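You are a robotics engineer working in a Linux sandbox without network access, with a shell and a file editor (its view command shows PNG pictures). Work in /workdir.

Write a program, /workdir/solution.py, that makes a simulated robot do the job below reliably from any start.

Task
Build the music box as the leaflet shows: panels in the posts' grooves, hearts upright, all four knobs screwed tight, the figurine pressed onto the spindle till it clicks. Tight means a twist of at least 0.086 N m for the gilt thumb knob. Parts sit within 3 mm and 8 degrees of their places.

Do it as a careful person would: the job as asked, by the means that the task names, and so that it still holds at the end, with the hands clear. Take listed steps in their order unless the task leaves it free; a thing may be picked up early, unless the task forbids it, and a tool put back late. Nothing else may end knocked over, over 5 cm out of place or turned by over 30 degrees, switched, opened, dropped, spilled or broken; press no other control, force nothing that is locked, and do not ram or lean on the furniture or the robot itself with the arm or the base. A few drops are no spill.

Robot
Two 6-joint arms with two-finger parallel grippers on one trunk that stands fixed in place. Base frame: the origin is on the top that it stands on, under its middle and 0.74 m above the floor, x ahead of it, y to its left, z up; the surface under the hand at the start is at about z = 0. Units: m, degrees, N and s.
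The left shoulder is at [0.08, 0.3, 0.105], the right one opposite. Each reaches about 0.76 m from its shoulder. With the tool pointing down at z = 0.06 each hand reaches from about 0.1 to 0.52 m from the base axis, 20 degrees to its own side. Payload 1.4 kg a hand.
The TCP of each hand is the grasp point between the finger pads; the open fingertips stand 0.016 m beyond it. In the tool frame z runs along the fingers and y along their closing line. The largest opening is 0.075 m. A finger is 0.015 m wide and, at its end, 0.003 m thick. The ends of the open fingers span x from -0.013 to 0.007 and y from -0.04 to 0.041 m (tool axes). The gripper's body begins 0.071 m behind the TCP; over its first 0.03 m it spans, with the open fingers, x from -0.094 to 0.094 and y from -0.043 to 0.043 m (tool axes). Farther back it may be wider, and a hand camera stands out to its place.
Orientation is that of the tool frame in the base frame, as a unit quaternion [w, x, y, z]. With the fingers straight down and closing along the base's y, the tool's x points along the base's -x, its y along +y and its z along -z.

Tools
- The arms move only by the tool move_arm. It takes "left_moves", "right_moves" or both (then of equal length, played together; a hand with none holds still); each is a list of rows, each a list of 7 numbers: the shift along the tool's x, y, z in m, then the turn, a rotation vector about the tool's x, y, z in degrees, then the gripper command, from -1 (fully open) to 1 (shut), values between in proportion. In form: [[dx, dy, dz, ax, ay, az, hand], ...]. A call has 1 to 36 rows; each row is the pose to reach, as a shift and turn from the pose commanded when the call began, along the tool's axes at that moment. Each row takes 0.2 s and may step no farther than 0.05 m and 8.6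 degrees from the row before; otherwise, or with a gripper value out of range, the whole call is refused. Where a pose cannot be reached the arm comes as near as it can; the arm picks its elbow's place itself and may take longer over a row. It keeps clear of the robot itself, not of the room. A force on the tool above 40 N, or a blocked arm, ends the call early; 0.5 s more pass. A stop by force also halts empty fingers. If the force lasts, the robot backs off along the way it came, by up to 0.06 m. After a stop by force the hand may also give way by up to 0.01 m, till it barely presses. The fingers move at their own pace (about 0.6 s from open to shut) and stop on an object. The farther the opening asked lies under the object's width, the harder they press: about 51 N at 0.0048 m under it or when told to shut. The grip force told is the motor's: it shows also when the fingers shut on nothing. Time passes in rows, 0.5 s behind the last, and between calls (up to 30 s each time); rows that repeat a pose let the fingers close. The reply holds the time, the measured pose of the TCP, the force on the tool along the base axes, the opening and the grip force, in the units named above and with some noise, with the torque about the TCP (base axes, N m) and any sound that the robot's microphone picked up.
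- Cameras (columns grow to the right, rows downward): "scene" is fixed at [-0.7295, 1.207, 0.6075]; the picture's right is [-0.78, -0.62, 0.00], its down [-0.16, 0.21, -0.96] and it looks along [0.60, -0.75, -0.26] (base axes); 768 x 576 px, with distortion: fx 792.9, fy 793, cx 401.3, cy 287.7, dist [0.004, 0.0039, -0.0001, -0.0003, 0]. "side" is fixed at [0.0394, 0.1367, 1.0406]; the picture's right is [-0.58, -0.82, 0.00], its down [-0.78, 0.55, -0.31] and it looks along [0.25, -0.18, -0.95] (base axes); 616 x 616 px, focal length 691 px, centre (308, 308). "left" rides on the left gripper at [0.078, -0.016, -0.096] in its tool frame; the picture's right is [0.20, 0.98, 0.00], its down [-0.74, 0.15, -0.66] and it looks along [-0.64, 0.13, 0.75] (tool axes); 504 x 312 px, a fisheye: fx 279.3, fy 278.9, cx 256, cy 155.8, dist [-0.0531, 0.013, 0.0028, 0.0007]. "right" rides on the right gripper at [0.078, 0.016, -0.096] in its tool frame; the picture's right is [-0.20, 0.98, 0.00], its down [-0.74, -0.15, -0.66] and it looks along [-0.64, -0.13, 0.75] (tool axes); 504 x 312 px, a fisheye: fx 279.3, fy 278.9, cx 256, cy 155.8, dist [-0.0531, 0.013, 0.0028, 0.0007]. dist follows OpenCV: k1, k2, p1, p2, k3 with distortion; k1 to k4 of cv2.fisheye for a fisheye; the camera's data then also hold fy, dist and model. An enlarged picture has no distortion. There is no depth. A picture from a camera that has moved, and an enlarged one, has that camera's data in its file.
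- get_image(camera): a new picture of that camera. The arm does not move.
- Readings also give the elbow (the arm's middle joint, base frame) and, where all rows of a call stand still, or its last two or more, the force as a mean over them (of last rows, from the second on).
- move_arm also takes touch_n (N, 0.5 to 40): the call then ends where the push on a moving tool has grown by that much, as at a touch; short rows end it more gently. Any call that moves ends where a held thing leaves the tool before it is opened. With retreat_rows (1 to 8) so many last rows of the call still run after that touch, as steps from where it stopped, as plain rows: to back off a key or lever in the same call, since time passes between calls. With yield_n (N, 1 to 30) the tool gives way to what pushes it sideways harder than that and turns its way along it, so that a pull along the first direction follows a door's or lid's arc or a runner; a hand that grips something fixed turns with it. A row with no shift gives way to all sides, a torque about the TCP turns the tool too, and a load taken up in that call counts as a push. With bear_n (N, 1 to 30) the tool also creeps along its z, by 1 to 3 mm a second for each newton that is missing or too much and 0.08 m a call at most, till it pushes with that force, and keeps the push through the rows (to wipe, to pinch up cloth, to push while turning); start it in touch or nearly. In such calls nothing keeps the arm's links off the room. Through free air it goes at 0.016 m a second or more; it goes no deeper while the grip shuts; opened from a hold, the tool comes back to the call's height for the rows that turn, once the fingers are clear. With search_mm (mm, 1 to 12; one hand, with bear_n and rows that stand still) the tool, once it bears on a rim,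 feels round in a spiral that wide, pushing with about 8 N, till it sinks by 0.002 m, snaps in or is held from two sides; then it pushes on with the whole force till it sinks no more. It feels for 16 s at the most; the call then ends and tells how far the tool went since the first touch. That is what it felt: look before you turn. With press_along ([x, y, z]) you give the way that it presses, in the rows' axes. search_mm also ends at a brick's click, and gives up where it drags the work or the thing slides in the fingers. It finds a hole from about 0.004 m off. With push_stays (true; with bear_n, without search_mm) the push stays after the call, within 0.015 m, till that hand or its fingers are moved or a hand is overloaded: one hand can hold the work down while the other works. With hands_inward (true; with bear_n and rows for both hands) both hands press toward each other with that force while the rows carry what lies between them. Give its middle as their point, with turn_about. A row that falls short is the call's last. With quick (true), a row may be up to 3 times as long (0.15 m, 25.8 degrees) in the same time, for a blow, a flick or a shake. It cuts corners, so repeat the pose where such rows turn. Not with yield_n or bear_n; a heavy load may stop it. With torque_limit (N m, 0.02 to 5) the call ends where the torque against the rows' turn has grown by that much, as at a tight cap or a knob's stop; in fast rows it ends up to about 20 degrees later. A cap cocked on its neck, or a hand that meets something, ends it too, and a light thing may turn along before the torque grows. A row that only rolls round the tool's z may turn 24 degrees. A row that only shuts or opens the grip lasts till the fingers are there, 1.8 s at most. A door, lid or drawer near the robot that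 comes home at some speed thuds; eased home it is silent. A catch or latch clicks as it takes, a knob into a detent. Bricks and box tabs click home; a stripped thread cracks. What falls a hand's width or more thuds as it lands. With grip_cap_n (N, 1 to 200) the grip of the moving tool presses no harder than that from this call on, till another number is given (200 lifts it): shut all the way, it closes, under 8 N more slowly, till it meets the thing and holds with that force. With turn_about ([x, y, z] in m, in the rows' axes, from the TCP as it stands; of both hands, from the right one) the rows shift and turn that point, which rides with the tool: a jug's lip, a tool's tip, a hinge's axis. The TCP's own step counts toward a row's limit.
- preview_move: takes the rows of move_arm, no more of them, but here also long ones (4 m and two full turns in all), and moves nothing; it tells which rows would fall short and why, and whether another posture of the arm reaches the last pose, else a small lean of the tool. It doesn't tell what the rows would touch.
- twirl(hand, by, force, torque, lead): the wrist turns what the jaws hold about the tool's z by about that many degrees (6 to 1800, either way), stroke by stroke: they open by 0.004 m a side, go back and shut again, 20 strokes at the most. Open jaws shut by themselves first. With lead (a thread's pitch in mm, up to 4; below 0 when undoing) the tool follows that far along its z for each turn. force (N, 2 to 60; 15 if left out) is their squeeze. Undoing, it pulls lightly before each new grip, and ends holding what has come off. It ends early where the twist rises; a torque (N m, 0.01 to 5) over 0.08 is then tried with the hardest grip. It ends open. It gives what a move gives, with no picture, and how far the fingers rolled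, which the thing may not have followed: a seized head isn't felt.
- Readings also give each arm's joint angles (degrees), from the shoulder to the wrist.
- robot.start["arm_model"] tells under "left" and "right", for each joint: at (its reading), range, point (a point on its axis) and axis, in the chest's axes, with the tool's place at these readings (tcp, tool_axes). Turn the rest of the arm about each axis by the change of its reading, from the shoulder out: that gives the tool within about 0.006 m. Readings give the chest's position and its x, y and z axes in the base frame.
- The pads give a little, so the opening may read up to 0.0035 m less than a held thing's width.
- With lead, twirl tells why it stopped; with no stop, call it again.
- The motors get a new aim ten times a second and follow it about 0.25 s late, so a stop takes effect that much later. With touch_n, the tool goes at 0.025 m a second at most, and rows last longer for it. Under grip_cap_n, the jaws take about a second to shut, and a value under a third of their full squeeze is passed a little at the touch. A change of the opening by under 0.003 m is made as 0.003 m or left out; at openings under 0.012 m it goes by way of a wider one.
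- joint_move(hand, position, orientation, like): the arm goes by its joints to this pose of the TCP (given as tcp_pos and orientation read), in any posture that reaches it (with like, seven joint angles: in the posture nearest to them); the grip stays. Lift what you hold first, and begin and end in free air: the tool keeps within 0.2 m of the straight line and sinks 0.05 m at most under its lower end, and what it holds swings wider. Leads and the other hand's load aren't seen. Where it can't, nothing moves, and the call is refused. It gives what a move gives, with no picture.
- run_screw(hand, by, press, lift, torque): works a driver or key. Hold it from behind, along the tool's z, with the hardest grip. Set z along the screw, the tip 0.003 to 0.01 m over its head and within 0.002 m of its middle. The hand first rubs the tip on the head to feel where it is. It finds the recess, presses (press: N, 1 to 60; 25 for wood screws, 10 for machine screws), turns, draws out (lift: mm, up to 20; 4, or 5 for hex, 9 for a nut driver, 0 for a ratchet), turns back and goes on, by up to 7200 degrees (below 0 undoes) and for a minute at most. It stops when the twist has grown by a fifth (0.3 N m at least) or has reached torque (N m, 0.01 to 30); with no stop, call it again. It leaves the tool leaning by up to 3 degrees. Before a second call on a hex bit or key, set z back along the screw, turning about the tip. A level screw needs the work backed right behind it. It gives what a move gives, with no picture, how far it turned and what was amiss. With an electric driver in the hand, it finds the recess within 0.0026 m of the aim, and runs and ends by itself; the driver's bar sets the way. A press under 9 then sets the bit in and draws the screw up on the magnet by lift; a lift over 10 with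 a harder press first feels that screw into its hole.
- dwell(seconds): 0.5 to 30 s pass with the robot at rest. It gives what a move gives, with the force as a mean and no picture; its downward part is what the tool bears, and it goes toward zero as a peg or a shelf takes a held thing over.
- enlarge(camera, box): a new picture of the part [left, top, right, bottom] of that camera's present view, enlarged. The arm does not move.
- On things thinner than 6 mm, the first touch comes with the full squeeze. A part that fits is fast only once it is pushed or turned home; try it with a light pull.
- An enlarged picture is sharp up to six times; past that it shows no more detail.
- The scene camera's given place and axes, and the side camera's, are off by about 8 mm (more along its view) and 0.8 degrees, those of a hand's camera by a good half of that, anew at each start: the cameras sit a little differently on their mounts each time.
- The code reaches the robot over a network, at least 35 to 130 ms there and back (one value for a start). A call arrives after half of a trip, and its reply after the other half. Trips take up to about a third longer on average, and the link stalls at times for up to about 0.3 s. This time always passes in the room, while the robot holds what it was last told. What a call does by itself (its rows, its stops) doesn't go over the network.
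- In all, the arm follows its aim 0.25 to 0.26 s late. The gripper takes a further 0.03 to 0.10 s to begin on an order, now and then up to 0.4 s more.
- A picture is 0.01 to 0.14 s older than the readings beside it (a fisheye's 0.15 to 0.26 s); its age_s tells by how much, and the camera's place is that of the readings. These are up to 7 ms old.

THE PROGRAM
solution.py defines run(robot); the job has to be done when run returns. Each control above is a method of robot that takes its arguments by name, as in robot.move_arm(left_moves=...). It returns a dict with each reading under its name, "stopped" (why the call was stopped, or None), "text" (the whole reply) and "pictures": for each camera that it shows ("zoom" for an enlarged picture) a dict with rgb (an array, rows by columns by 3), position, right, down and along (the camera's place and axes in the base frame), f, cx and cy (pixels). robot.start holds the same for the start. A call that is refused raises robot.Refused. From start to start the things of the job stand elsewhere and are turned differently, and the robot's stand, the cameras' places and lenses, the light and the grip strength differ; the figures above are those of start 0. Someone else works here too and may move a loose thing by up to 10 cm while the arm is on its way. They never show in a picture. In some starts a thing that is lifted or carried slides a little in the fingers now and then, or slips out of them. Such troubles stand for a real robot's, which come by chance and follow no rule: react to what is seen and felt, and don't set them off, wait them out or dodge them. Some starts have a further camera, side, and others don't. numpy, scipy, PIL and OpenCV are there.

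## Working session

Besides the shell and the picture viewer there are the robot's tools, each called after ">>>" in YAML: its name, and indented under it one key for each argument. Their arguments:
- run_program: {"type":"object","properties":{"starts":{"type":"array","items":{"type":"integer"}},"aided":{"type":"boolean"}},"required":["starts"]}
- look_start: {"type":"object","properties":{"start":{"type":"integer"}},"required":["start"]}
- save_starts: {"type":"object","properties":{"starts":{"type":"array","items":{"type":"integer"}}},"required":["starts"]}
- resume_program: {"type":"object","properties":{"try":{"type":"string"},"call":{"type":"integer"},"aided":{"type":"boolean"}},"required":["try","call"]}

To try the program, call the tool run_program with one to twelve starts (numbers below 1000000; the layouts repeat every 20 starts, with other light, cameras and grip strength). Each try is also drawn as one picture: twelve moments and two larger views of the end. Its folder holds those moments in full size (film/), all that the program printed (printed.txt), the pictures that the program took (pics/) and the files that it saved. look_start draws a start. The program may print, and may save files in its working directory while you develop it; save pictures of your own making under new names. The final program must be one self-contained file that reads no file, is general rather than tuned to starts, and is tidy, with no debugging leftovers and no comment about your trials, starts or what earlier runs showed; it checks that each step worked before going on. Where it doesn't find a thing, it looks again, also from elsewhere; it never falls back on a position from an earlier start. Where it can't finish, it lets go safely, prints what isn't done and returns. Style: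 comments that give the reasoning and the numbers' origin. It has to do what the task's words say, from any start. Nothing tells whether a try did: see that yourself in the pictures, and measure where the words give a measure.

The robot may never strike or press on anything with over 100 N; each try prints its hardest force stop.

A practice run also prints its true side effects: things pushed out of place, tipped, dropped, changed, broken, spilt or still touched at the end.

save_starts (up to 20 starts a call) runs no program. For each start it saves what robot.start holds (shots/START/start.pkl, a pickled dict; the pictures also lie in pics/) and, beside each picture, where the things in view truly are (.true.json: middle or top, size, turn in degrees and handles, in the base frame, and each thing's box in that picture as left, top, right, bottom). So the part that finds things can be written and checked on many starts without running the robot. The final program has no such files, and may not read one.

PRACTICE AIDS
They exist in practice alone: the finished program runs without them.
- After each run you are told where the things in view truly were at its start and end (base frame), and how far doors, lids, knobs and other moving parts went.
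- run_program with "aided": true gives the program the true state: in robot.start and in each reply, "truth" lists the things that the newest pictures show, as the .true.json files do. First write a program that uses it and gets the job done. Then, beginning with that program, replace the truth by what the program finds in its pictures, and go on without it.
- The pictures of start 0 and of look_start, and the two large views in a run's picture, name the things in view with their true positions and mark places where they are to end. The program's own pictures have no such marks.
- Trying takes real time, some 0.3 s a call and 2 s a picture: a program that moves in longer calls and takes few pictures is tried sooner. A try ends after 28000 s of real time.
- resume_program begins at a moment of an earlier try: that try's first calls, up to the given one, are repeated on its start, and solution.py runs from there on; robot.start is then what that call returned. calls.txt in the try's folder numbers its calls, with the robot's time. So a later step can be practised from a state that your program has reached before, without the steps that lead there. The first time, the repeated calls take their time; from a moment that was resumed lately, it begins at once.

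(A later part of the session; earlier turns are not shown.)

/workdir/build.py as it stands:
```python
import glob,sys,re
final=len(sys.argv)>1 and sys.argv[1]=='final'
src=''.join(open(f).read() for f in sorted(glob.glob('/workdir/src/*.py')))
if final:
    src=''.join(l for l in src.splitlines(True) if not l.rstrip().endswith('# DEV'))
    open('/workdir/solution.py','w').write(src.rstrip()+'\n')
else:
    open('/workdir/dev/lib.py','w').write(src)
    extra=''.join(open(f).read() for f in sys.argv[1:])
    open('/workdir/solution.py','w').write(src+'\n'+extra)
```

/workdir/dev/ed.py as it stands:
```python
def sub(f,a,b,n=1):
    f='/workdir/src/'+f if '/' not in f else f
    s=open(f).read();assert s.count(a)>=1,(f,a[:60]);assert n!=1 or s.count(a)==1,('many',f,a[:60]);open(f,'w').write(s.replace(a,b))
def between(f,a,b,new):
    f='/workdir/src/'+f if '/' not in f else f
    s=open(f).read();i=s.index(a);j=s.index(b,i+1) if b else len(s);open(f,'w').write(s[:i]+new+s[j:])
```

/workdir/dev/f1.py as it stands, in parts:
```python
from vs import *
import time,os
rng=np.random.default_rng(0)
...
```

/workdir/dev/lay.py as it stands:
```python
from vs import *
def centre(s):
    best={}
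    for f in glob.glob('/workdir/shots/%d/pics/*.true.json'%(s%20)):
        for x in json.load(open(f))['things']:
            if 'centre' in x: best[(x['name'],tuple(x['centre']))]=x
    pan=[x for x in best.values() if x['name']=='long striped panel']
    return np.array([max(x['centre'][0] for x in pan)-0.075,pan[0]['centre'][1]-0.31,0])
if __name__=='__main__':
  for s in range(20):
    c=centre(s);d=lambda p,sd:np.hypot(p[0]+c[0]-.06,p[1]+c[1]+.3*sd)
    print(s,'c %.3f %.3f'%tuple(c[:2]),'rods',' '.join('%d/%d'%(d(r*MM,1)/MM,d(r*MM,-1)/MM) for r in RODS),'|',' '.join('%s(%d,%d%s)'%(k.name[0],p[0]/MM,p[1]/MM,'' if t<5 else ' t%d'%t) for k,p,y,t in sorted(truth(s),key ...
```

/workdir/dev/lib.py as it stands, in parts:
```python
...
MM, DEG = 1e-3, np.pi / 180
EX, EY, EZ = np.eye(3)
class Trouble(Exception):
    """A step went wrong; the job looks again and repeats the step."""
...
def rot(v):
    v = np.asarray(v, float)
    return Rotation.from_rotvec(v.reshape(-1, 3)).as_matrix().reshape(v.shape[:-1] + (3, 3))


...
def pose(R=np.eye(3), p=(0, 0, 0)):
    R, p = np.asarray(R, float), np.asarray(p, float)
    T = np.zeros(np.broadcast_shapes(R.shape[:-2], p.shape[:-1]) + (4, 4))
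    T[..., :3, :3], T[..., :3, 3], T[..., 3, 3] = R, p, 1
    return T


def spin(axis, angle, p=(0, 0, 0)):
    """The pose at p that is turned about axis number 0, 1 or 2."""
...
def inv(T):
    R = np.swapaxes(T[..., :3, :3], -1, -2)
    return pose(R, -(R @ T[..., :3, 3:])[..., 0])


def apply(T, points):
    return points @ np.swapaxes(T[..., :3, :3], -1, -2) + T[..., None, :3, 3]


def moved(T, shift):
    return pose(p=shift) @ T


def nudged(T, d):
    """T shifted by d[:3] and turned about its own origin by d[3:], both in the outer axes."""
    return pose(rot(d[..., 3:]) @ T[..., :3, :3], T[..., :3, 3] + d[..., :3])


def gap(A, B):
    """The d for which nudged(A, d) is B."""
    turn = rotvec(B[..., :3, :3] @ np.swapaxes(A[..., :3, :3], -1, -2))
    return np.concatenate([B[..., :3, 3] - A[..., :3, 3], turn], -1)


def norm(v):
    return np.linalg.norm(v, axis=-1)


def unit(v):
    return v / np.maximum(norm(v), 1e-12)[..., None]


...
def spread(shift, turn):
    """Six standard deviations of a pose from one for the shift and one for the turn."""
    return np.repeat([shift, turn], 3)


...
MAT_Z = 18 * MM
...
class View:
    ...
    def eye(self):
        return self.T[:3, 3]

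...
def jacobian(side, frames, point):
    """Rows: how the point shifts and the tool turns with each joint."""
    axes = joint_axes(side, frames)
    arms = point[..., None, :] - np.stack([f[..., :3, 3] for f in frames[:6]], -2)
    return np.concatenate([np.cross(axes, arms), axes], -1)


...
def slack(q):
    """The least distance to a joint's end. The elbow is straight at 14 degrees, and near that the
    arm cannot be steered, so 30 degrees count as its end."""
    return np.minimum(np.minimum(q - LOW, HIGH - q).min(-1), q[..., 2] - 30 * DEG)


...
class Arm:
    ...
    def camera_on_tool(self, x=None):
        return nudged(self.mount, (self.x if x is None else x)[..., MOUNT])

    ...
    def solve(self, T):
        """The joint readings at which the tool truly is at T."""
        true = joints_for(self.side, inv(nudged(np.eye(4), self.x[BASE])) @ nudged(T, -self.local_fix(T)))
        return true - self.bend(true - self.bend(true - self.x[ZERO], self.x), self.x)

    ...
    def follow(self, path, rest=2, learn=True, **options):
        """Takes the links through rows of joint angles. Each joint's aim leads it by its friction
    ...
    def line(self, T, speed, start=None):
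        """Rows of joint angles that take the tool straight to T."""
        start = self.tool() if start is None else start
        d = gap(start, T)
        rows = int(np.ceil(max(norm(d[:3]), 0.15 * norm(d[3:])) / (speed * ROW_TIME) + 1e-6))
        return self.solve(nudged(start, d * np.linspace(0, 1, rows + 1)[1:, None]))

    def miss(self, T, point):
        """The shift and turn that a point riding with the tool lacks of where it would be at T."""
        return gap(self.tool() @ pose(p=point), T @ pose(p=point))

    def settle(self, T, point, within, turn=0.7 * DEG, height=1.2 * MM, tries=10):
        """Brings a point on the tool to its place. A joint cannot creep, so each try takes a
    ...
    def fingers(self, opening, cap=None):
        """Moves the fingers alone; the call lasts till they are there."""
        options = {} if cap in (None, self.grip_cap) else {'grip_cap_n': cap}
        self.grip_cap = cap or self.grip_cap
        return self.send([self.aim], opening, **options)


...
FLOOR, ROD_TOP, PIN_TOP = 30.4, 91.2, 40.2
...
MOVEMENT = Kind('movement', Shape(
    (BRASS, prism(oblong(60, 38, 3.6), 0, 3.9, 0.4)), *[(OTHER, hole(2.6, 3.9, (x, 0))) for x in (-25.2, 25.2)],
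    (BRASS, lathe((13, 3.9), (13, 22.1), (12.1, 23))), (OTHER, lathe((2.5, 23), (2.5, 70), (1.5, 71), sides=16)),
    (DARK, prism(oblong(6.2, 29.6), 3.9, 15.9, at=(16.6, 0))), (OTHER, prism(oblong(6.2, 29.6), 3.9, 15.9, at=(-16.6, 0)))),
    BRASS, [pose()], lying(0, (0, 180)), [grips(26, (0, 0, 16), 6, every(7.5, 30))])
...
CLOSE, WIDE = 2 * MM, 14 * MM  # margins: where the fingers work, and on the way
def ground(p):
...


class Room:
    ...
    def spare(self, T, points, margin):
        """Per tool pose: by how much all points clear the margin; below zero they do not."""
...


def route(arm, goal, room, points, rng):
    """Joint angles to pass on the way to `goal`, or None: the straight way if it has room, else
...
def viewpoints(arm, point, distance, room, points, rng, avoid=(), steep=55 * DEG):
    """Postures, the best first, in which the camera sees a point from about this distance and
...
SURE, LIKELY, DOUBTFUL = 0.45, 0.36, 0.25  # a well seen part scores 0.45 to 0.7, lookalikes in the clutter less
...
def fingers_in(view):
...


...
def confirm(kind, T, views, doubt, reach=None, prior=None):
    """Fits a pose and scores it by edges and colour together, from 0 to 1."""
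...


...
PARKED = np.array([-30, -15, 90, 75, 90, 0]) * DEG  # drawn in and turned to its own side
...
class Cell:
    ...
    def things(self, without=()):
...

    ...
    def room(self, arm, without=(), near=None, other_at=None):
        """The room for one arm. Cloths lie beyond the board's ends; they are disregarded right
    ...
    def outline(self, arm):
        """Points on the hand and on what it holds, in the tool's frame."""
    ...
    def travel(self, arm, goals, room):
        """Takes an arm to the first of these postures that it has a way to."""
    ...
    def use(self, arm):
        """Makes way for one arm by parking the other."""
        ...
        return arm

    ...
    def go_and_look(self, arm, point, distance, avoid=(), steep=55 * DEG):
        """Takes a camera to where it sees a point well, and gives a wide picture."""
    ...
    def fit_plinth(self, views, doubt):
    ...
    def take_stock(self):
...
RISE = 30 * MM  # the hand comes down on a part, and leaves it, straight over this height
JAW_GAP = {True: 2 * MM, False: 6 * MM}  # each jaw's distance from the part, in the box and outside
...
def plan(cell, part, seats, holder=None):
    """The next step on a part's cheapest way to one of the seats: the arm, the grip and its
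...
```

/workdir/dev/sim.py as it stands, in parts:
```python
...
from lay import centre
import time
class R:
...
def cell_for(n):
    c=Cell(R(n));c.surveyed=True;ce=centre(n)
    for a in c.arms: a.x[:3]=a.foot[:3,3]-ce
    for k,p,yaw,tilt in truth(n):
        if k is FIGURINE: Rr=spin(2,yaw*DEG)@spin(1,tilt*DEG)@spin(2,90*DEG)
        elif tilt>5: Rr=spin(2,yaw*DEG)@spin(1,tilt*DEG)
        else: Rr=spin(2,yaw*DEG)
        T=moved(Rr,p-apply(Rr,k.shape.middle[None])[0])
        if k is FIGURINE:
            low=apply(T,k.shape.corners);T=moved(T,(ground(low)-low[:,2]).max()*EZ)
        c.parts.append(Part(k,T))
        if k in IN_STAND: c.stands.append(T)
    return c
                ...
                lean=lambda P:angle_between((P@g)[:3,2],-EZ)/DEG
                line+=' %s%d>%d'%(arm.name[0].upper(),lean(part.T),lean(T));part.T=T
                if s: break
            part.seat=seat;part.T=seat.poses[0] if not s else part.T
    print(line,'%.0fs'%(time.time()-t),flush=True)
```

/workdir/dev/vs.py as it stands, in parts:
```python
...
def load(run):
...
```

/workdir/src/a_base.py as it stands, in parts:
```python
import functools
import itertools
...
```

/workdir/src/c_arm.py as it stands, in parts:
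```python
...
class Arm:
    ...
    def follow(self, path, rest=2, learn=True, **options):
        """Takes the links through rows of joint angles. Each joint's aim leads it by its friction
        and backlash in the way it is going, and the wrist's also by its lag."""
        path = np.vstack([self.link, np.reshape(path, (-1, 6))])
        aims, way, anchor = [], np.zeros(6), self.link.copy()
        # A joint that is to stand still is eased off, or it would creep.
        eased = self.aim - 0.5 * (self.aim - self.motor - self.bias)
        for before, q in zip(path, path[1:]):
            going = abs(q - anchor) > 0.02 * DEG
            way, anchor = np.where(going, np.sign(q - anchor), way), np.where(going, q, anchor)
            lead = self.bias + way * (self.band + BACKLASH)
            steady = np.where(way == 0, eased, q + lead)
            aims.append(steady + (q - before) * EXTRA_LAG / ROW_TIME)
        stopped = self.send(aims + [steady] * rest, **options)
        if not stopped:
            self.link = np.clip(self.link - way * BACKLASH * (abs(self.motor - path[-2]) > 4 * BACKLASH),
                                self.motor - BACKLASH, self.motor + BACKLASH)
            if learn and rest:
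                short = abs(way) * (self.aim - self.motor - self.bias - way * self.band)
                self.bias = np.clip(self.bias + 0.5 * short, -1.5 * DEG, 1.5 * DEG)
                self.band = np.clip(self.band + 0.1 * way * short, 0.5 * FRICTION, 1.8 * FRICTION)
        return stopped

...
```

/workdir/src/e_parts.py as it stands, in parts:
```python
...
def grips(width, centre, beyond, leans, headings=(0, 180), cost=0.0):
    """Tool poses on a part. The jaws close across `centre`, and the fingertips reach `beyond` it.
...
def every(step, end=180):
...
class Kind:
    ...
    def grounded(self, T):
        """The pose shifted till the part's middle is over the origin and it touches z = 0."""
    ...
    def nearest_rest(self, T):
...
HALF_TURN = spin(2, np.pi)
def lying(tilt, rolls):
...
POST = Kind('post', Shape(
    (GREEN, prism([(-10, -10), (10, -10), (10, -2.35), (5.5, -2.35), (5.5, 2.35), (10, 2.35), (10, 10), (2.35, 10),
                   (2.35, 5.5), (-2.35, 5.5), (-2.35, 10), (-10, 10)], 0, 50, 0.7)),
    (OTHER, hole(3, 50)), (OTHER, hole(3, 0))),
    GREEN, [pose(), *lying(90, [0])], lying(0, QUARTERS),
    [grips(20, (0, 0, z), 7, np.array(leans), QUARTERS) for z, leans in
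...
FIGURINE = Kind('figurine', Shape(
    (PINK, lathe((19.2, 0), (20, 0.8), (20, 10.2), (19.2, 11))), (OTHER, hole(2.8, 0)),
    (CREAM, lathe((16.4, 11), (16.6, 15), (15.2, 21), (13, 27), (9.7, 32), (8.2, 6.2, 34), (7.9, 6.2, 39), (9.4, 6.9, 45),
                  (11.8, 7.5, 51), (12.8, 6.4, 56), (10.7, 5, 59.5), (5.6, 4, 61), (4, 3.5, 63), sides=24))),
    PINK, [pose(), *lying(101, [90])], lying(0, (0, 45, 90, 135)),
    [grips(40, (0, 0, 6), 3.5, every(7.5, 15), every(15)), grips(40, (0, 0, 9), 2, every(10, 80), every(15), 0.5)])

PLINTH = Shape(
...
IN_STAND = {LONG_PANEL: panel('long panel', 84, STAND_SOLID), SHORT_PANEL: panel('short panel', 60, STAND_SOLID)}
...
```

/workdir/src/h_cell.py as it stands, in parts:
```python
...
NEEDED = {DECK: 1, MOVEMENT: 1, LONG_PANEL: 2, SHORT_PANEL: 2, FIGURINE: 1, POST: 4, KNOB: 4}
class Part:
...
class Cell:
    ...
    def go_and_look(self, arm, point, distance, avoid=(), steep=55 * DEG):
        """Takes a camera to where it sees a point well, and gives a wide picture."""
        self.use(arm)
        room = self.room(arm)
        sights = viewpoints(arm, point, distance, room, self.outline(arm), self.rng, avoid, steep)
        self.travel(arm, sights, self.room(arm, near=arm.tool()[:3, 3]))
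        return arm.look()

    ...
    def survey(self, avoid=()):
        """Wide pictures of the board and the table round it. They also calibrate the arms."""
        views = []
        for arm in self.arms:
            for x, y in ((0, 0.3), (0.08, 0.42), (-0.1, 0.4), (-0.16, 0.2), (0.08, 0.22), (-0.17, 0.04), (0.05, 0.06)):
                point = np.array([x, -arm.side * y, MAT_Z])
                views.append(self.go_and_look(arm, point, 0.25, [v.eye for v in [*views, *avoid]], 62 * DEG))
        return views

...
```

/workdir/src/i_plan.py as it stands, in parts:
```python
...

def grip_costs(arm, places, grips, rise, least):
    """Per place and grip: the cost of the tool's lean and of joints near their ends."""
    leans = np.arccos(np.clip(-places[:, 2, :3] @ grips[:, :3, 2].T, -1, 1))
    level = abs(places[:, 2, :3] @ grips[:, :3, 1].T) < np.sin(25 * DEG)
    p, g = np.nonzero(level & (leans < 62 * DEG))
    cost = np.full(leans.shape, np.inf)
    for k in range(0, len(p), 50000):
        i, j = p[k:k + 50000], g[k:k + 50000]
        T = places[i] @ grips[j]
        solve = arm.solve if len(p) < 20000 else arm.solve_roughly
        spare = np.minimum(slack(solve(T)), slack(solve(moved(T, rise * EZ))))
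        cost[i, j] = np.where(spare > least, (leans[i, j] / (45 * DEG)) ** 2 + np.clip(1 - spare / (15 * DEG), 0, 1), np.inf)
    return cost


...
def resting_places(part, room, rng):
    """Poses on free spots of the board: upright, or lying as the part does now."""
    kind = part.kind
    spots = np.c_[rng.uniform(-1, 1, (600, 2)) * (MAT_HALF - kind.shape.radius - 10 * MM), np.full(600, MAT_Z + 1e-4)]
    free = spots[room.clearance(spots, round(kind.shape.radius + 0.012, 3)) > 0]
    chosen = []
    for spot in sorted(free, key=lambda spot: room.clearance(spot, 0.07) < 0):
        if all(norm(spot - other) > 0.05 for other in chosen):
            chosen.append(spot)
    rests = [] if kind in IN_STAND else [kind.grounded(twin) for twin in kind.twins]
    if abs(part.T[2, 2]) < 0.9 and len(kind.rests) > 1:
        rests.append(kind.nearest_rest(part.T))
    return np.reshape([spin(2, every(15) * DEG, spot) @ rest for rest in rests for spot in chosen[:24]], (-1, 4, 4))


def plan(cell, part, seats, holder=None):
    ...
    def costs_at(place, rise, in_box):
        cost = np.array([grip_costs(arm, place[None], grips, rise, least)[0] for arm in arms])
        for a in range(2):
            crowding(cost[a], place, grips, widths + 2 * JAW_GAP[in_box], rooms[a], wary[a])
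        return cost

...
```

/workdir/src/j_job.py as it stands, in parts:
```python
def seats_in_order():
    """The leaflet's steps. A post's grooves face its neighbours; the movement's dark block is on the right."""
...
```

```bash
cd /workdir; cat > /tmp/e.py <<'E'
import sys;sys.path.insert(0,'/workdir/dev')
from ed import *
sub('e_parts.py',"PINK, [pose(), *lying(101, [90])], lying(0, (0, 45, 90, 135)),","PINK, [pose(), *lying(100, [0])], lying(0, (0, 45, 90, 135)),")
sub('e_parts.py',"grips(40, (0, 0, 9), 2, every(10, 80), every(15), 0.5)])","\n     grips(40, (0, 0, 8), 2.5, [side * lean for side in (1, -1) for lean in (55, 60, 65, 75, 85, 100, 115)], every(15), 0.5)], HALF_TURN)")
sub('e_parts.py',"every(15)), \n","every(15)),\n")
f='i_plan.py'
sub(f,"def grip_costs(arm, places, grips, rise, least):","def grip_costs(arm, places, grips, rise, least, most=55 * DEG):")
sub(f,"(leans < 62 * DEG)","(leans < most)")
sub(f,"grips, rise, least)[0] for arm in arms])","grips, rise, least, (42 if in_box else 55) * DEG)[0] for arm in arms])")
sub(f,"""    rests = [] if kind in IN_STAND else [kind.grounded(twin) for twin in kind.twins]
    if abs(part.T[2, 2]) < 0.9 and len(kind.rests) > 1:
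        rests.append(kind.nearest_rest(part.T))
""","""    rests = [] if kind in IN_STAND else [kind.grounded(twin) for twin in kind.twins[:1 + (kind is POST)]]
    if abs(part.T[2, 2]) < 0.9 and len(kind.rests) > 1:
        rests.append(kind.nearest_rest(part.T))
    if kind is FIGURINE and part.T[2, 2] < 0.9:
        # Near the board the hand cannot lean far enough to stand it right up. It topples at about
        # 45 degrees, so from 16 it drops onto its base.
        rests[0] = kind.grounded(pose(rot(-16 * DEG * unit(np.cross(EZ, part.T[2, :3])))))
""")
sub('/workdir/dev/sim.py',"""        if k is FIGURINE: Rr=spin(2,yaw*DEG)@spin(1,tilt*DEG)@spin(2,90*DEG)
        elif tilt>5: Rr=spin(2,yaw*DEG)@spin(1,tilt*DEG)""","""        if k is FIGURINE and n!=10: Rr=spin(2,yaw*DEG)@spin(1,tilt*DEG)
        elif tilt>5: Rr=spin(2,yaw*DEG)@spin(0,-tilt*DEG)""")
sub('/workdir/dev/sim.py',"part.T=T\n","part.T=T if s or T[2,2]<.9 or part.kind is not FIGURINE else spin(2,0,T[:3,3]*(1,1,0)+MAT_Z*EZ)\n")
sub('/workdir/dev/sim.py',"print(line,","print(line if 'A' in os.environ else line[:3]+''.join('|'+x for x in line.split('|') if x[0]=='f' or 'FAIL' in x or x.count('>')>1),")
sub('/workdir/dev/sim.py',"import time","import time,os")
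E
python3 /tmp/e.py; python3 build.py; cat > dev/both.sh <<'E'
cd /workdir/dev; export OPENBLAS_NUM_THREADS=1
python3 $1 $2 > /tmp/a.txt 2>&1 & python3 $1 $3 > /tmp/b.txt 2>&1; wait; cat /tmp/a.txt /tmp/b.txt
E
sh dev/both.sh sim.py "0 1 2 3 4 5 6 7 8 9" "10 11 12 13 14 15 16 17 18 19"
```

```text
0: |m L7>7 R7>7 |f R40>44 R14>14 3s
1: |f R0>0 R40>44 L14>14 3s
2: |f R0>0 R40>44 R14>14 4s
3: |p L19>19 R19>19 |p R9>9 R19>19 |f R8>14 L40>44 R14>14 4s
4: |f R14>14 R40>43 R14>14 4s
5: |p R19>19 L39>50 L20>20 |f R0>0 R40>44 R14>14 4s
6: |p L40>50 L20>20 |f R40>43 L14>14 3s
7: |m L22>22 R7>7 |f R6>0 R40>44 R7>7 4s
8: |p R29>29 R19>19 |f R16>20 R40>44 R14>14 4s
9: |f R42>44 R14>14 3s
10:|p L0>0 R19>19 |p L9>10 R39>50 R20>20 |f R47>43 R14>14 4s
11:|p L19>19 R19>19 |f R40>44 R14>14 3s
12:|f R40>44 L14>14 3s
13:|f R47>39 R14>14 3s
14:|m L7>7 R14>14 |p R19>19 R9>9 |f R40>44 R14>14 4s
15:|f R40>44 R7>7 3s
16:|p L0>0 L19>19 |p R19>19 R19>19 |p R40>50 R10>10 |f R0>0 R40>43 R14>14 4s
17:|p L9>9 R19>19 |p L19>19 R9>9 |p R40>50 R10>10 |f R13>20 R40>44 R7>7 5s
18:|m L0>0 L7>7 |p L9>9 R19>19 |f R49>44 L14>14 4s
19:|m L7>7 L7>7 |f R0>0 R40>43 L14>14 4s
```

```bash
cd /workdir; git init -q 2>/dev/null; printf 'runs\nshots\nv\n__pycache__\n*.pkl\nstart0\n' > .gitignore; mv src/j_job.py src/k_job.py
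cat > src/j_hand.py <<'E'

# ---------------------------------------------------------------------------------------------
# Handling one part with one arm.

HOVER = 3 * MM


class Lost(Trouble):
    """The part is not where it was thought to be."""


def in_axes(R, shift, turn):
    """A pose's covariance from standard deviations (mm, degrees) along the axes R."""
    axes = np.kron(np.eye(2), R[:3, :3]) * np.r_[np.multiply(shift, MM), np.multiply(turn, DEG)]
    return axes @ axes.T


def at_rest(part):
    """The pose with the part lying flat on the board or table, or None if it leans on something."""
    kind, middle = part.kind, part.middle
    rest = kind.nearest_rest(part.T)
    R = rot(np.cross(part.T[:3, :3] @ rest[2, :3], EZ)) @ part.T[:3, :3]
    T = moved(kind.grounded(pose(R)), np.r_[middle[:2], ground(middle)])
    return T if norm(apply(T, kind.shape.corners) - apply(part.T, kind.shape.corners)).max() < 3.5 * MM else None


class Handling:
    def __init__(self, cell, arm, part):
        self.cell, self.arm, self.part, self.kind = cell, cell.use(arm), part, part.kind
        self.shape = part.kind.shape

    def look(self, margin=8 * MM):
        """A close picture of the part, with the things that may hide it there."""
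        view = self.arm.look(self.part.middle, self.shape.radius + margin)
        near = [(shape, T) for shape, T in self.cell.things([self.part])
                if norm(apply(T, shape.middle[None])[0] - self.part.middle) < shape.radius + 0.12]
        return [(view, [fingers_in(view), *near])]

    def move(self, T, speed, **options):
        stopped = self.arm.follow(self.arm.line(T, speed), **options)
        if stopped:
            raise Trouble(f'the {self.arm.name} arm stopped: {stopped}')

    def raised(self, T, height):
        """The tool pose T lifted by the height, or by as much of it as the arm can reach."""
        poses = moved(T, np.linspace(0, height, 20)[:, None] * EZ)
        return poses[np.argmin(np.r_[True, slack(self.arm.solve(poses[1:])) > 0.5 * DEG, False]) - 1]

    def over(self, T):
        """The pose above T at which the fingertips are clear of the part's top."""
        top = apply(self.part.T, self.shape.corners)[:, 2].max()
        return self.raised(T, max(RISE, top + 22 * MM - T[2, 3]))

    def spot(self, doubt=2.5, margin=25 * MM):
        """Measures the loose part from where the hand is."""
        part, flat = self.part, at_rest(self.part)
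        lying_flat = flat is not None
        covariance = in_axes(np.eye(3), (doubt, doubt, 0.5 if lying_flat else doubt),
                             (1, 1, 2 * doubt) if lying_flat else [2 * doubt] * 3)
        views = self.look(margin)
        T = confirm(self.kind, part.T, views, covariance, 2 * doubt * MM, flat)[1]
        turns = self.kind.lookalikes if self.kind in (POST, MOVEMENT) else [pose()]
        scores = [confirm(self.kind, T @ turn, views, covariance, 1.5 * MM) for turn in turns]
        score, T, _ = max(scores, key=lambda result: result[0] + 0.03 * (result is scores[0]))
        DEV.log('spot', self.kind.name, lying_flat, ['%.2f' % s[0] for s in scores], gap(part.T, T) / spread(MM, DEG))  # DEV
        if score < DOUBTFUL:
            raise Lost(f'the {self.kind.name} is not seen where it was')
        part.T = T

    def pick(self, grip, width):
        arm, part = self.arm, self.part
        arm.opening = width + 2 * JAW_GAP[False]
        self.cell.travel(arm, [arm.solve(self.over(part.T @ grip))], self.cell.room(arm, near=part.middle))
        before = part.T
        self.spot()
        if norm(gap(before, part.T)[3:]) > 12 * DEG and not self.kind.round or norm(gap(before, part.T)[:3]) > 8 * MM:
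            return False
        T = part.T @ grip
        self.move(moved(T, EZ * (arm.tool()[2, 3] - T[2, 3])), 0.08, rest=0)
        self.move(T, 0.05)
        arm.settle(T, 8 * MM * EZ, 1.2 * MM, 2 * DEG, 1.2 * MM, tries=3)
        arm.fingers(0)
        DEV.log('closed', '%.1f of %.1f' % (arm.width / MM, width / MM), arm.reply[arm.name + '_gripper_force'])  # DEV
        if abs(arm.width - width) > min(5 * MM, 0.8 * width):
            self.let_go(width + 2 * JAW_GAP[False])
            raise Lost(f'the fingers missed the {self.kind.name}')
        # The jaws have centred the part and squared it to their faces; it still stands at its height.
        tool = arm.tool()
        slip = gap(inv(tool) @ part.T, inv(grip))
        held = nudged(inv(tool) @ part.T, slip * (0, 1, 0, 1, 0, 1))
        arm.held, arm.gripped = (part, inv(held)), arm.width
        part.T = tool @ held
        covariance = np.linalg.inv(np.linalg.inv(in_axes(tool, (1.5, 1, 1.5), (1, 2, 1.5)))
                                   + np.diag([0, 0, (0.3 * MM) ** -2, 0, 0, 0]))
        self.feel(covariance)
        self.move(self.raised(arm.tool(), RISE), 0.05)
        return True

    def feel(self, covariance=None):
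        """Measures how the part lies in the hand. It can slide only along the jaws' faces."""
        arm, part = self.arm, self.part
        if abs(arm.width - arm.gripped) > min(4 * MM, 0.6 * arm.gripped):
            raise Lost(f'the {self.kind.name} slipped out')
        part.T = arm.tool() @ inv(arm.held[1])
        views = self.look()
        tool = views[0][0].tool
        expected = tool @ inv(arm.held[1])
        if covariance is None:
            covariance = in_axes(tool, (0.8, 0.2, 0.8), (0.4, 2, 0.4))
        score, T, _ = confirm(self.kind, expected, views, covariance, 3 * MM)
        DEV.log('feel %.2f' % score, gap(inv(tool) @ expected, inv(tool) @ T) / spread(MM, DEG))  # DEV
        arm.held, part.T = (part, inv(T) @ tool), T
        return score

    def let_go(self, opening):
        """Opens the jaws and leaves straight up."""
        arm = self.arm
        if arm.held:
            self.part.T = arm.tool() @ inv(arm.held[1])
        arm.follow([arm.link], rest=0)
        arm.fingers(opening)
        arm.held = None
        self.move(self.over(arm.tool()), 0.06)

    def bring(self, T, height):
        """Carries the part to this height above the pose T and measures it again in the hand."""
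        arm = self.arm
        self.cell.travel(arm, [arm.solve(self.raised(T @ arm.held[1], height))],
                         self.cell.room(arm, near=self.part.middle))

    def put_down(self, T):
        arm = self.arm
        self.bring(T, RISE)
        self.feel()
        self.move(moved(T, HOVER * EZ) @ arm.held[1], 0.04)
        self.move(moved(T, -1.5 * MM * EZ) @ arm.held[1], 0.012, learn=False)
        self.let_go(arm.gripped + 2 * JAW_GAP[False] + 2 * MM)
        flat = self.kind.nearest_rest(T)
        self.part.T = moved(self.kind.grounded(pose(rot(np.cross(T[:3, :3] @ flat[2, :3], EZ)) @ T[:3, :3])),
                            np.r_[self.part.middle[:2], MAT_Z])

    # ----- fitting a part in

    def height(self):
        return (self.arm.tool() @ inv(self.arm.held[1]))[2, 3]

    def engage(self, T, entry):
        """Lowers the part, aimed at the pose T, some millimetres into its guide."""
        arm = self.arm
        point = inv(arm.held[1])[:3, 3]
        touch = arm.solve(moved(T, (entry - T[2, 3]) * EZ) @ arm.held[1])
        # The shoulder is about level with the box, so it alone lowers the tool almost straight,
        # while friction holds the other joints where they were set.
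        frames = arm.frames(touch)
        per_metre = np.eye(6)[1] / jacobian(arm.side, frames, apply(frames[6], point[None])[0])[1, 2]
        hover = arm.tool(touch + HOVER * per_metre)
        self.move(hover, 0.03)
        arm.settle(hover, point, 0.4 * MM)
        down = (entry - 5 * MM - self.height()) * per_metre
        arm.follow(arm.link + down * np.linspace(0, 1, 4)[1:, None], learn=False)
        DEV.log('engage: sank %.1f' % ((entry - self.height()) / MM), 'off', arm.miss(T @ arm.held[1], point)[[0, 1, 3, 4, 5]] / spread(MM, DEG)[1:], arm.force)  # DEV
        return self.height() < entry - 2.8 * MM

    def insert(self, T, seat):
        arm = self.arm
        in_box = inv(self.cell.plinth) @ T
        self.bring(T, seat.rise)
        for _ in range(4):
            self.cell.plinth = self.cell.fit_plinth([arm.look()], 0.3 * MM)
            DEV.log('plinth', gap(pose(), self.cell.plinth) / spread(MM, DEG))  # DEV
            T = self.cell.plinth @ in_box
            self.feel()
            if self.engage(T, seat.entry):
                break
            self.move(self.raised(T @ arm.held[1], seat.rise), 0.03)
        else:
            raise Trouble(f'the {self.kind.name} does not go in')
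        self.move(moved(T, -2 * MM * EZ) @ arm.held[1], 0.03, learn=False)
        DEV.log('down: above seat %.1f' % ((self.height() - T[2, 3]) / MM), arm.force)  # DEV
        self.let_go(arm.gripped + 2 * JAW_GAP[True] + 2 * MM)
        score, self.part.T, _ = confirm(self.kind, self.part.T, self.look(30 * MM), in_axes(np.eye(3), [1.5] * 3, [2] * 3))
        DEV.log('seated %.2f' % score, gap(T, self.part.T) / spread(MM, DEG))  # DEV
        self.part.seat, seat.part = seat, self.part
E
cat > dev/x6.py <<'E'
def run(robot):
    DEV.on=True
    c=Cell(robot);c.take_stock()
    for group in seats_in_order()[:5]:
        for _ in range(12):
            seats=[s for s in group if not s.part]
            if not seats: break
            parts=[p for p in c.parts if p.kind is seats[0].kind and not p.seat]
            part=parts[0]
            tot,arm,grip,width,T,seat=plan(c,part,seats)
            DEV.log('==',part.kind.name,arm.name,'%.1f'%tot,'seat' if seat else 'regrip','t=%d'%arm.reply['t'])
            h=Handling(c,arm,part)
            if not h.pick(grip,width): continue
            tot,_,_,_,T,seat=plan(c,part,seats,arm)
            if seat: h.insert(T,seat)
            else: h.put_down(T)
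    arm=c.arms[0];c.go_and_look(arm,FLOOR*MM*EZ,0.25)
E
cat > src/z_dev.py <<'E'
import pickle, time  # DEV
np.set_printoptions(precision=1, suppress=True, linewidth=200)  # DEV
class Dev:  # DEV
    views = []  # DEV
    on = False  # DEV
    def saw(self, view, expected):  # DEV
        d = gap(expected, view.T)  # DEV
        view.n = len(self.views)  # DEV
        self.views.append(dict(f=view.f, cx=view.centre[0] + .5, cy=view.centre[1] + .5, T=view.T, tool=view.tool, width=view.width, hand=view.hand.name, located=view.information is not None, link=view.hand.link.copy(), x=view.hand.x.copy(), mount=view.hand.camera_on_tool(), surprise=d, board=view.board_colour, held=[(view.hand.held[0].kind.name, T) for s, T in view.carried]))  # DEV
        if self.on: pickle.dump(self.views, open('views.pkl', 'wb'))  # DEV
    def log(self, *a):  # DEV
        if self.on: print('[%d]' % (len(self.views) - 1), *a, file=open('log.txt', 'a'))  # DEV
DEV = Dev()  # DEV
E
python3 build.py dev/x6.py; git add -A >/dev/null; git commit -qm wip
```

```text
bash: git: command not found
bash: git: command not found
```

>>> run_program:
  starts: [2,9]

```text
start 2: the program crashed; ended at 15 s after 11 calls; force stops 0; side effects: none; picture: runs/012_start2/film.png
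truly, at the start (base frame, m): musical movement middle [0.368, 0.098, 0.054], turned -108.0 degrees; grooved corner post middle [0.268, 0.05, 0.043], turned 93.0 degrees; grooved corner post middle [0.392, -0.161, 0.043], turned -91.0 degrees; grooved corner post middle [0.143, -0.062, 0.043], turned -148.0 degrees; grooved corner post middle [0.152, 0.058, 0.043], turned -113.0 degrees; long striped panel middle [0.37, 0.24, 0.041], turned -90.0 degrees; long striped panel middle [0.31, 0.24, 0.041], turned -90.0 degrees; short striped panel middle [0.25, 0.24, 0.041], turned -90.0 degrees; short striped panel middle [0.19, 0.24, 0.041], turned -90.0 degrees; music box deck middle [0.335, -0.295, 0.027], turned -90.0 degrees; gilt thumb knob middle [0.22, -0.22, 0.028], turned -90.0 degrees; gilt thumb knob middle [0.22, -0.275, 0.028], turned -90.0 degrees; gilt thumb knob middle [0.22, -0.33, 0.028], turned -90.0 degrees; gilt thumb knob middle [0.22, -0.385, 0.028], turned -90.0 degrees; turntable figurine middle [0.285, -0.41, 0.034], turned -46.0 degrees; pink baby t-shirt middle [0.218, 0.476, 0.034], its own corners (two of the hem, then the upper outer ends) [[0.17, 0.437, 0.002], [0.201, 0.454, 0.002], [0.298, 0.425, 0.006], [0.181, 0.566, 0.001]], the middle of its top edge [0.298, 0.519, 0.008], 23% lying open
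truly, at the end (base frame, m): musical movement middle [0.368, 0.098, 0.054], turned -108.0 degrees; grooved corner post middle [0.268, 0.05, 0.043], turned 93.0 degrees; grooved corner post middle [0.392, -0.161, 0.043], turned -91.0 degrees; grooved corner post middle [0.143, -0.062, 0.043], turned -148.0 degrees; grooved corner post middle [0.152, 0.058, 0.043], turned -113.0 degrees; long striped panel middle [0.37, 0.24, 0.041], turned -90.0 degrees; long striped panel middle [0.31, 0.24, 0.041], turned -90.0 degrees; short striped panel middle [0.25, 0.24, 0.041], turned -90.0 degrees; short striped panel middle [0.19, 0.24, 0.041], turned -90.0 degrees; music box deck middle [0.335, -0.295, 0.027], turned -90.0 degrees; gilt thumb knob middle [0.22, -0.22, 0.028], turned -90.0 degrees; gilt thumb knob middle [0.22, -0.275, 0.028], turned -90.0 degrees; gilt thumb knob middle [0.22, -0.33, 0.028], turned -90.0 degrees; gilt thumb knob middle [0.22, -0.385, 0.028], turned -90.0 degrees; turntable figurine middle [0.285, -0.41, 0.034], turned -46.0 degrees; rose-print napkin middle [0.24, -0.623, 0.018], its own corners [[0.209, -0.555, 0.001], [0.115, -0.649, 0.003], [0.35, -0.651, 0.001], [0.315, -0.547, 0.002]], 27% lying open
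Traceback (most recent call last):
  File "solution.py", line 1725, in run
    c=Cell(robot);c.take_stock()
                  ~~~~~~~~~~~~^^
  File "solution.py", line 1374, in take_stock
    views += self.survey(views)
             ~~~~~~~~~~~^^^^^^^
  File "solution.py", line 1322, in survey
    views.append(self.go_and_look(arm, point, 0.25, [v.eye for v in [*views, *avoid]], 62 * DEG))
                 ~~~~~~~~~~~~~~~~^^^^^^^^^^^^^^^^^^^^^^^^^^^^^^^^^^^^^^^^^^^^^^^^^^^^^^^^^^^^^^^
  File "solution.py", line 1311, in go_and_look
    self.travel(arm, sights, self.room(arm, near=arm.tool()[:3, 3]))
    ~~~~~~~~~~~^^^^^^^^^^^^^^^^^^^^^^^^^^^^^^^^^^^^^^^^^^^^^^^^^^^^^
  File "solution.py", line 1294, in travel
    raise Trouble(f'the {arm.name} arm finds no way')
<run_path>.Trouble: the right arm finds no way

start 9: the program crashed; ended at 158 s after 92 calls; force stops 0; side effects: music works is still touched; picture: runs/012_start9/film.png
truly, at the start (base frame, m): musical movement middle [0.399, 0.12, 0.054], turned -117.0 degrees; grooved corner post middle [0.297, 0.032, 0.043], turned 97.0 degrees; grooved corner post middle [0.409, -0.162, 0.043], turned 84.0 degrees; grooved corner post middle [0.167, -0.114, 0.025], turned -14.0 degrees; grooved corner post middle [0.145, 0.043, 0.025], turned -5.0 degrees; long striped panel middle [0.42, 0.24, 0.041], turned -90.0 degrees; long striped panel middle [0.36, 0.24, 0.041], turned -90.0 degrees; short striped panel middle [0.3, 0.24, 0.041], turned -90.0 degrees; short striped panel middle [0.24, 0.24, 0.041], turned -90.0 degrees; music box deck middle [0.427, -0.294, 0.027], turned 22.0 degrees; gilt thumb knob middle [0.27, -0.22, 0.028], turned -90.0 degrees; gilt thumb knob middle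 [0.27, -0.275, 0.028], turned -90.0 degrees; gilt thumb knob middle [0.27, -0.33, 0.028], turned -90.0 degrees; gilt thumb knob middle [0.27, -0.385, 0.028], turned -90.0 degrees; turntable figurine middle [0.299, -0.467, 0.034], turned 24.0 degrees; pink baby t-shirt middle [0.268, 0.476, 0.034], its own corners (two of the hem, then the upper outer ends) [[0.22, 0.437, 0.002], [0.251, 0.454, 0.002], [0.348, 0.425, 0.006], [0.231, 0.566, 0.001]], the middle of its top edge [0.348, 0.519, 0.008], 23% lying open
truly, at the end (base frame, m): musical movement middle [0.345, -0.069, 0.087], turned -90.0 degrees; grooved corner post middle [0.297, 0.032, 0.043], turned 98.0 degrees; grooved corner post middle [0.409, -0.162, 0.043], turned 84.0 degrees; grooved corner post middle [0.167, -0.114, 0.025], turned -14.0 degrees; grooved corner post middle [0.145, 0.043, 0.025], turned -5.0 degrees; long striped panel middle [0.42, 0.24, 0.041], turned -90.0 degrees; long striped panel middle [0.36, 0.24, 0.041], turned -90.0 degrees; short striped panel middle [0.3, 0.24, 0.041], turned -90.0 degrees; short striped panel middle [0.24, 0.24, 0.041], turned -90.0 degrees; music box deck middle [0.427, -0.294, 0.027], turned 22.0 degrees; gilt thumb knob middle [0.27, -0.22, 0.028], turned -90.0 degrees; gilt thumb knob middle [0.27, -0.275, 0.028], turned -90.0 degrees; gilt thumb knob middle [0.27, -0.33, 0.028], turned -90.0 degrees; gilt thumb knob middle [0.27, -0.385, 0.028], turned -90.0 degrees; turntable figurine middle [0.299, -0.467, 0.034], turned 24.0 degrees; music box plinth middle [0.345, -0.07, 0.055], turned -90.0 degrees
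Traceback (most recent call last):
  File "solution.py", line 1737, in run
    if seat: h.insert(T,seat)
             ~~~~~~~~^^^^^^^^
  File "solution.py", line 1691, in insert
    raise Trouble(f'the {self.kind.name} does not go in')
<run_path>.Trouble: the movement does not go in
```

```bash
cd /workdir; cat runs/012_start9/log.txt; ls runs/012_start9 | head -20
```

```text
[15] found short panel ['0.50 0.39', '0.63 0.45'] [-44.8 310.2  18.7]
[15] found long panel ['0.62 0.37', '0.57 0.50'] [ 15.2 310.2  18.7]
[15] found short panel ['0.48 0.37', '0.70 0.42'] [-104.8  310.2   18.8]
[15] found deck 0.54 [  82.2 -223.6   26.3]
[15] found movement 0.45 [ 54.1 190.3  53.4]
[19]   closely 0.55
[19] found long panel 0.48 [ 75.9 310.1  41.3]
[19] found figurine 0.49 [ -45.5 -396.7   34.4]
[19] found post 0.54 [ 64.2 -91.7  43. ]
[19] found post 0.59 [-47.8 102.1  42.7]
[19] found post 0.55 [-177.9  -43.8   24.7]
[19] found post 0.65 [-199.9  113.3   24.9]
[19] found knob 0.49 [ -74.7 -314.7   27.6]
[19] found knob 0.53 [ -74.6 -259.5   27.6]
[19] found knob 0.49 [ -74.9 -149.9   27.2]
[19] found knob 0.53 [ -74.7 -204.6   27.8]
[19] plinth [ 0.3  0.5 -0.   0.1 -0.   0.1]
[19] == movement left 0.9 seat t=78
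[20] spot movement True ['0.49', '0.49'] [-0.1 -0.1 -0.1  0.2 -0.2 -0. ]
[20] not settled [ 0.7 -0.3  2.2 -0.3 -0.1 -0. ]
[20] closed 24.8 of 26.0 53.4
[21] feel 0.47 [-0.2 -0.2  0.1  0.1 -0.   0.4]
[22] plinth [ 0.2  0.5 -0.1  0.1 -0.  -0. ]
[23] feel 0.46 [-0.2 -0.1  0.5  0.1 -0.2 -0.2]
[23] settled after 6 [-0.3  0.2 -0.9 -0.1  0.  -0.8]
[23] engage: sank 1.3 off [-0.2  0.1 -0.3 -0.2 -0.8] [-5.4  6.  -1.4]
[24] plinth [ 0.2  0.5 -0.1  0.1  0.  -0. ]
[25] feel 0.47 [ 0.1  0.1 -0.1  0.  -0.  -0. ]
[25] settled after 6 [ 0.1  0.2 -1.3  0.1  0.1  0. ]
[25] engage: sank 2.7 off [ 0.2  0.1 -0.2 -0.2  0. ] [-3.   3.5 -0.8]
[26] plinth [ 0.1  0.5 -0.1  0.1  0.   0. ]
[27] feel 0.45 [-0. -0. -0.  0. -0. -0.]
[27] settled after 6 [ 0.1 -0.2  0.1 -0.   0.3  0.7]
[27] engage: sank -2.1 off [-0.   0.1  0.2  0.5  0.7] [-1.1  1.2  0.6]
[28] plinth [ 0.1  0.5 -0.1  0.1  0.  -0. ]
[29] feel 0.46 [-0.1  0.  -0.   0.  -0.1  0. ]
[29] settled after 3 [ 0.2  0.3  0.3  0.  -0.1  0.1]
[29] engage: sank 0.7 off [ 0.4  0.4 -0.  -0.1  0.1] [-0.8  1.6  0.8]
calls.txt
film
film.png
log.txt
pics
printed.txt
solution.py
views.pkl
```

```bash
cd /workdir/dev; export OPENBLAS_NUM_THREADS=1; cat > t.py <<'E'
from sim import *
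V=pickle.load(open('/workdir/runs/012_start2/views.pkl','rb'))
for v in V: print(v['hand'],v['located'],v['link']/DEG,v['x'][:3]/MM,v['tool'][:3,3]/MM)
c=Cell(R(2));r,l=c.arms
r.x=V[-1]['x'];r.link=V[-1]['link'];l.x=V[1]['x'];l.link=PARKED
room=c.room(r);p=np.array([-0.1,-0.4,MAT_Z])
for x,y in ((0, 0.3), (0.08, 0.42), (-0.1, 0.4), (-0.16, 0.2)):
  s=viewpoints(r,np.array([x,-y,MAT_Z]),.25,room,c.outline(r),c.rng,[],62*DEG);print(len(s),[route(r,q,room,c.outline(r),c.rng) is not None for q in s[:2]])
print(room.spare(r.tool(),c.outline(r),CLOSE))
E
python3 t.py; tail -5 ../runs/012_start2/calls.txt | cut -c1-200
```

```text
right True [ 0.6 25.9 73.7 81.3 89.4  0.9] [-229.3 -232.5    0.9] [ 106.8 -219.2  124.6]
left True [ 0.5 25.2 78.6 76.7 89.2  0.9] [-224.4  383.2    3.1] [ 94.3 364.6 106. ]
right True [-16.2 -11.3 108.4  74.5  89.5 -50.8] [-230.4 -227.4    0.6] [ -26.3 -324.3  153.5]
right True [ -36.4   19.5   75.    81.3   71.5 -102.1] [-230.5 -226.7    0.7] [  82.3 -446.3  151.2]
right True [-70.9 -19.2 116.3  71.8  64.8 -97.7] [-230.4 -227.     0.7] [-128.9 -439.7  145.1]
8 [True, True]
8 [True, True]
8 [True, True]
1 [True]
0.02094789535386824
7 8.8 s enlarge
8 11.9 s move_arm
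9 12.1 s enlarge
10 15.0 s move_arm
11 15.1 s enlarge
```

```bash
cd /workdir; cat > /tmp/e.py <<'E'
import sys;sys.path.insert(0,'/workdir/dev')
from ed import *
f='h_cell.py'
sub(f,"""        sights = viewpoints(arm, point, distance, room, self.outline(arm), self.rng, avoid, steep)
""","""        for factor in (1, 1.2, 1.4):
            sights = viewpoints(arm, point, factor * distance, room, self.outline(arm), self.rng, avoid, steep)
            if sights:
                break
""")
sub(f,"""                views.append(self.go_and_look(arm, point, 0.25, [v.eye for v in [*views, *avoid]], 62 * DEG))
""","""                with contextlib.suppress(Trouble):
                    views.append(self.go_and_look(arm, point, 0.25, [v.eye for v in [*views, *avoid]], 62 * DEG))
""")
sub(f,"(-0.16, 0.2), (0.08, 0.22)","(-0.12, 0.2), (0.08, 0.22)")
sub('a_base.py',"import functools","import contextlib\nimport functools")
sub('c_arm.py',"""                self.band = np.clip(""","""                DEV.lead(self, way, path)  # DEV
                self.band = np.clip(""")
f='j_hand.py'
sub(f,"""        down = (entry - 5 * MM - self.height()) * per_metre
        arm.follow(arm.link + down * np.linspace(0, 1, 4)[1:, None], learn=False)
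""","""        down = (entry - 12 * MM - self.height()) * per_metre
        arm.follow(arm.link + down * np.linspace(0, 1, 6)[1:, None], learn=False)
""")
sub(f,"spread(MM, DEG)[1:], arm.force)","spread(MM, DEG)[1:], arm.force, (arm.aim - arm.motor) / DEG, arm.bias / DEG, arm.band / DEG)")
E
python3 /tmp/e.py
cat >> src/z_dev.py <<'E'
def _lead(arm, way, path):  # DEV
    if DEV.on: print(arm.name, int(bool(arm.held)), *['%.2f' % v for v in np.r_[way, (arm.aim - arm.motor) / DEG, arm.motor / DEG, (path[-1] - path[-2]) / DEG, arm.bias / DEG, arm.band / DEG]], file=open('lead.txt', 'a'))  # DEV
DEV.lead = _lead  # DEV
class Counted:  # DEV
    def __init__(self, robot, n=0): self.r, self.n, self.start, self.Refused = robot, n, robot.start, robot.Refused  # DEV
    def __getattr__(self, name):  # DEV
        def call(**k):  # DEV
            out = getattr(self.r, name)(**k); self.n += 1; return out  # DEV
        return call  # DEV
def _save(c, groups):  # DEV
    seats = [s for g in groups for s in g]  # DEV
    d = dict(arms=[{k: v for k, v in a.__dict__.items() if k not in ('robot', 'held')} for a in c.arms], parts=[(p.kind.name, p.T, seats.index(p.seat) if p.seat else None) for p in c.parts], held=[a.held and (c.parts.index(a.held[0]), a.held[1]) for a in c.arms], stands=c.stands, plinth=c.plinth, start=c.robot.start)  # DEV
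    pickle.dump(d, open('state%d.pkl' % c.robot.n, 'wb')); DEV.log('state', c.robot.n)  # DEV
def _load(robot, groups, run, n):  # DEV
    d = pickle.load(open('/workdir/runs/%s/state%d.pkl' % (run, n), 'rb')); robot = Counted(robot, n); robot.start = d['start']  # DEV
    c = Cell(robot); c.stands, c.plinth, c.surveyed = d['stands'], d['plinth'], True; seats = [s for g in groups for s in g]  # DEV
    for name, T, s in d['parts']:  # DEV
        p = Part({k.name: k for k in NEEDED}[name], T); c.parts.append(p)  # DEV
        if s is not None: p.seat = seats[s]; seats[s].part = p  # DEV
    for a, e, h in zip(c.arms, d['arms'], d['held']): a.__dict__.update(e); a.held = h and (c.parts[h[0]], h[1])  # DEV
    return c  # DEV
DEV.save, DEV.load = _save, _load  # DEV
E
cat > dev/x6.py <<'E'
def run(robot):
    DEV.on=True;groups=seats_in_order()
    c=Cell(Counted(robot));c.take_stock()
    for group in groups[:5]:
        for _ in range(12):
            seats=[s for s in group if not s.part]
            if not seats: break
            DEV.save(c,groups)
            parts=[p for p in c.parts if p.kind is seats[0].kind and not p.seat]
            part=parts[0]
            tot,arm,grip,width,T,seat=plan(c,part,seats)
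            DEV.log('==',part.kind.name,arm.name,'%.1f'%tot,'seat' if seat else 'regrip','t=%d'%arm.reply['t'])
            h=Handling(c,arm,part)
            try:
                if not h.pick(grip,width): continue
                tot,_,_,_,T,seat=plan(c,part,seats,arm)
                if seat: h.insert(T,seat)
                else: h.put_down(T)
            except Trouble as e:
                print(e);return
    DEV.save(c,groups)
    arm=c.arms[0];c.go_and_look(arm,FLOOR*MM*EZ,0.25)
E
python3 build.py dev/x6.py
```

```text
(no output)
```

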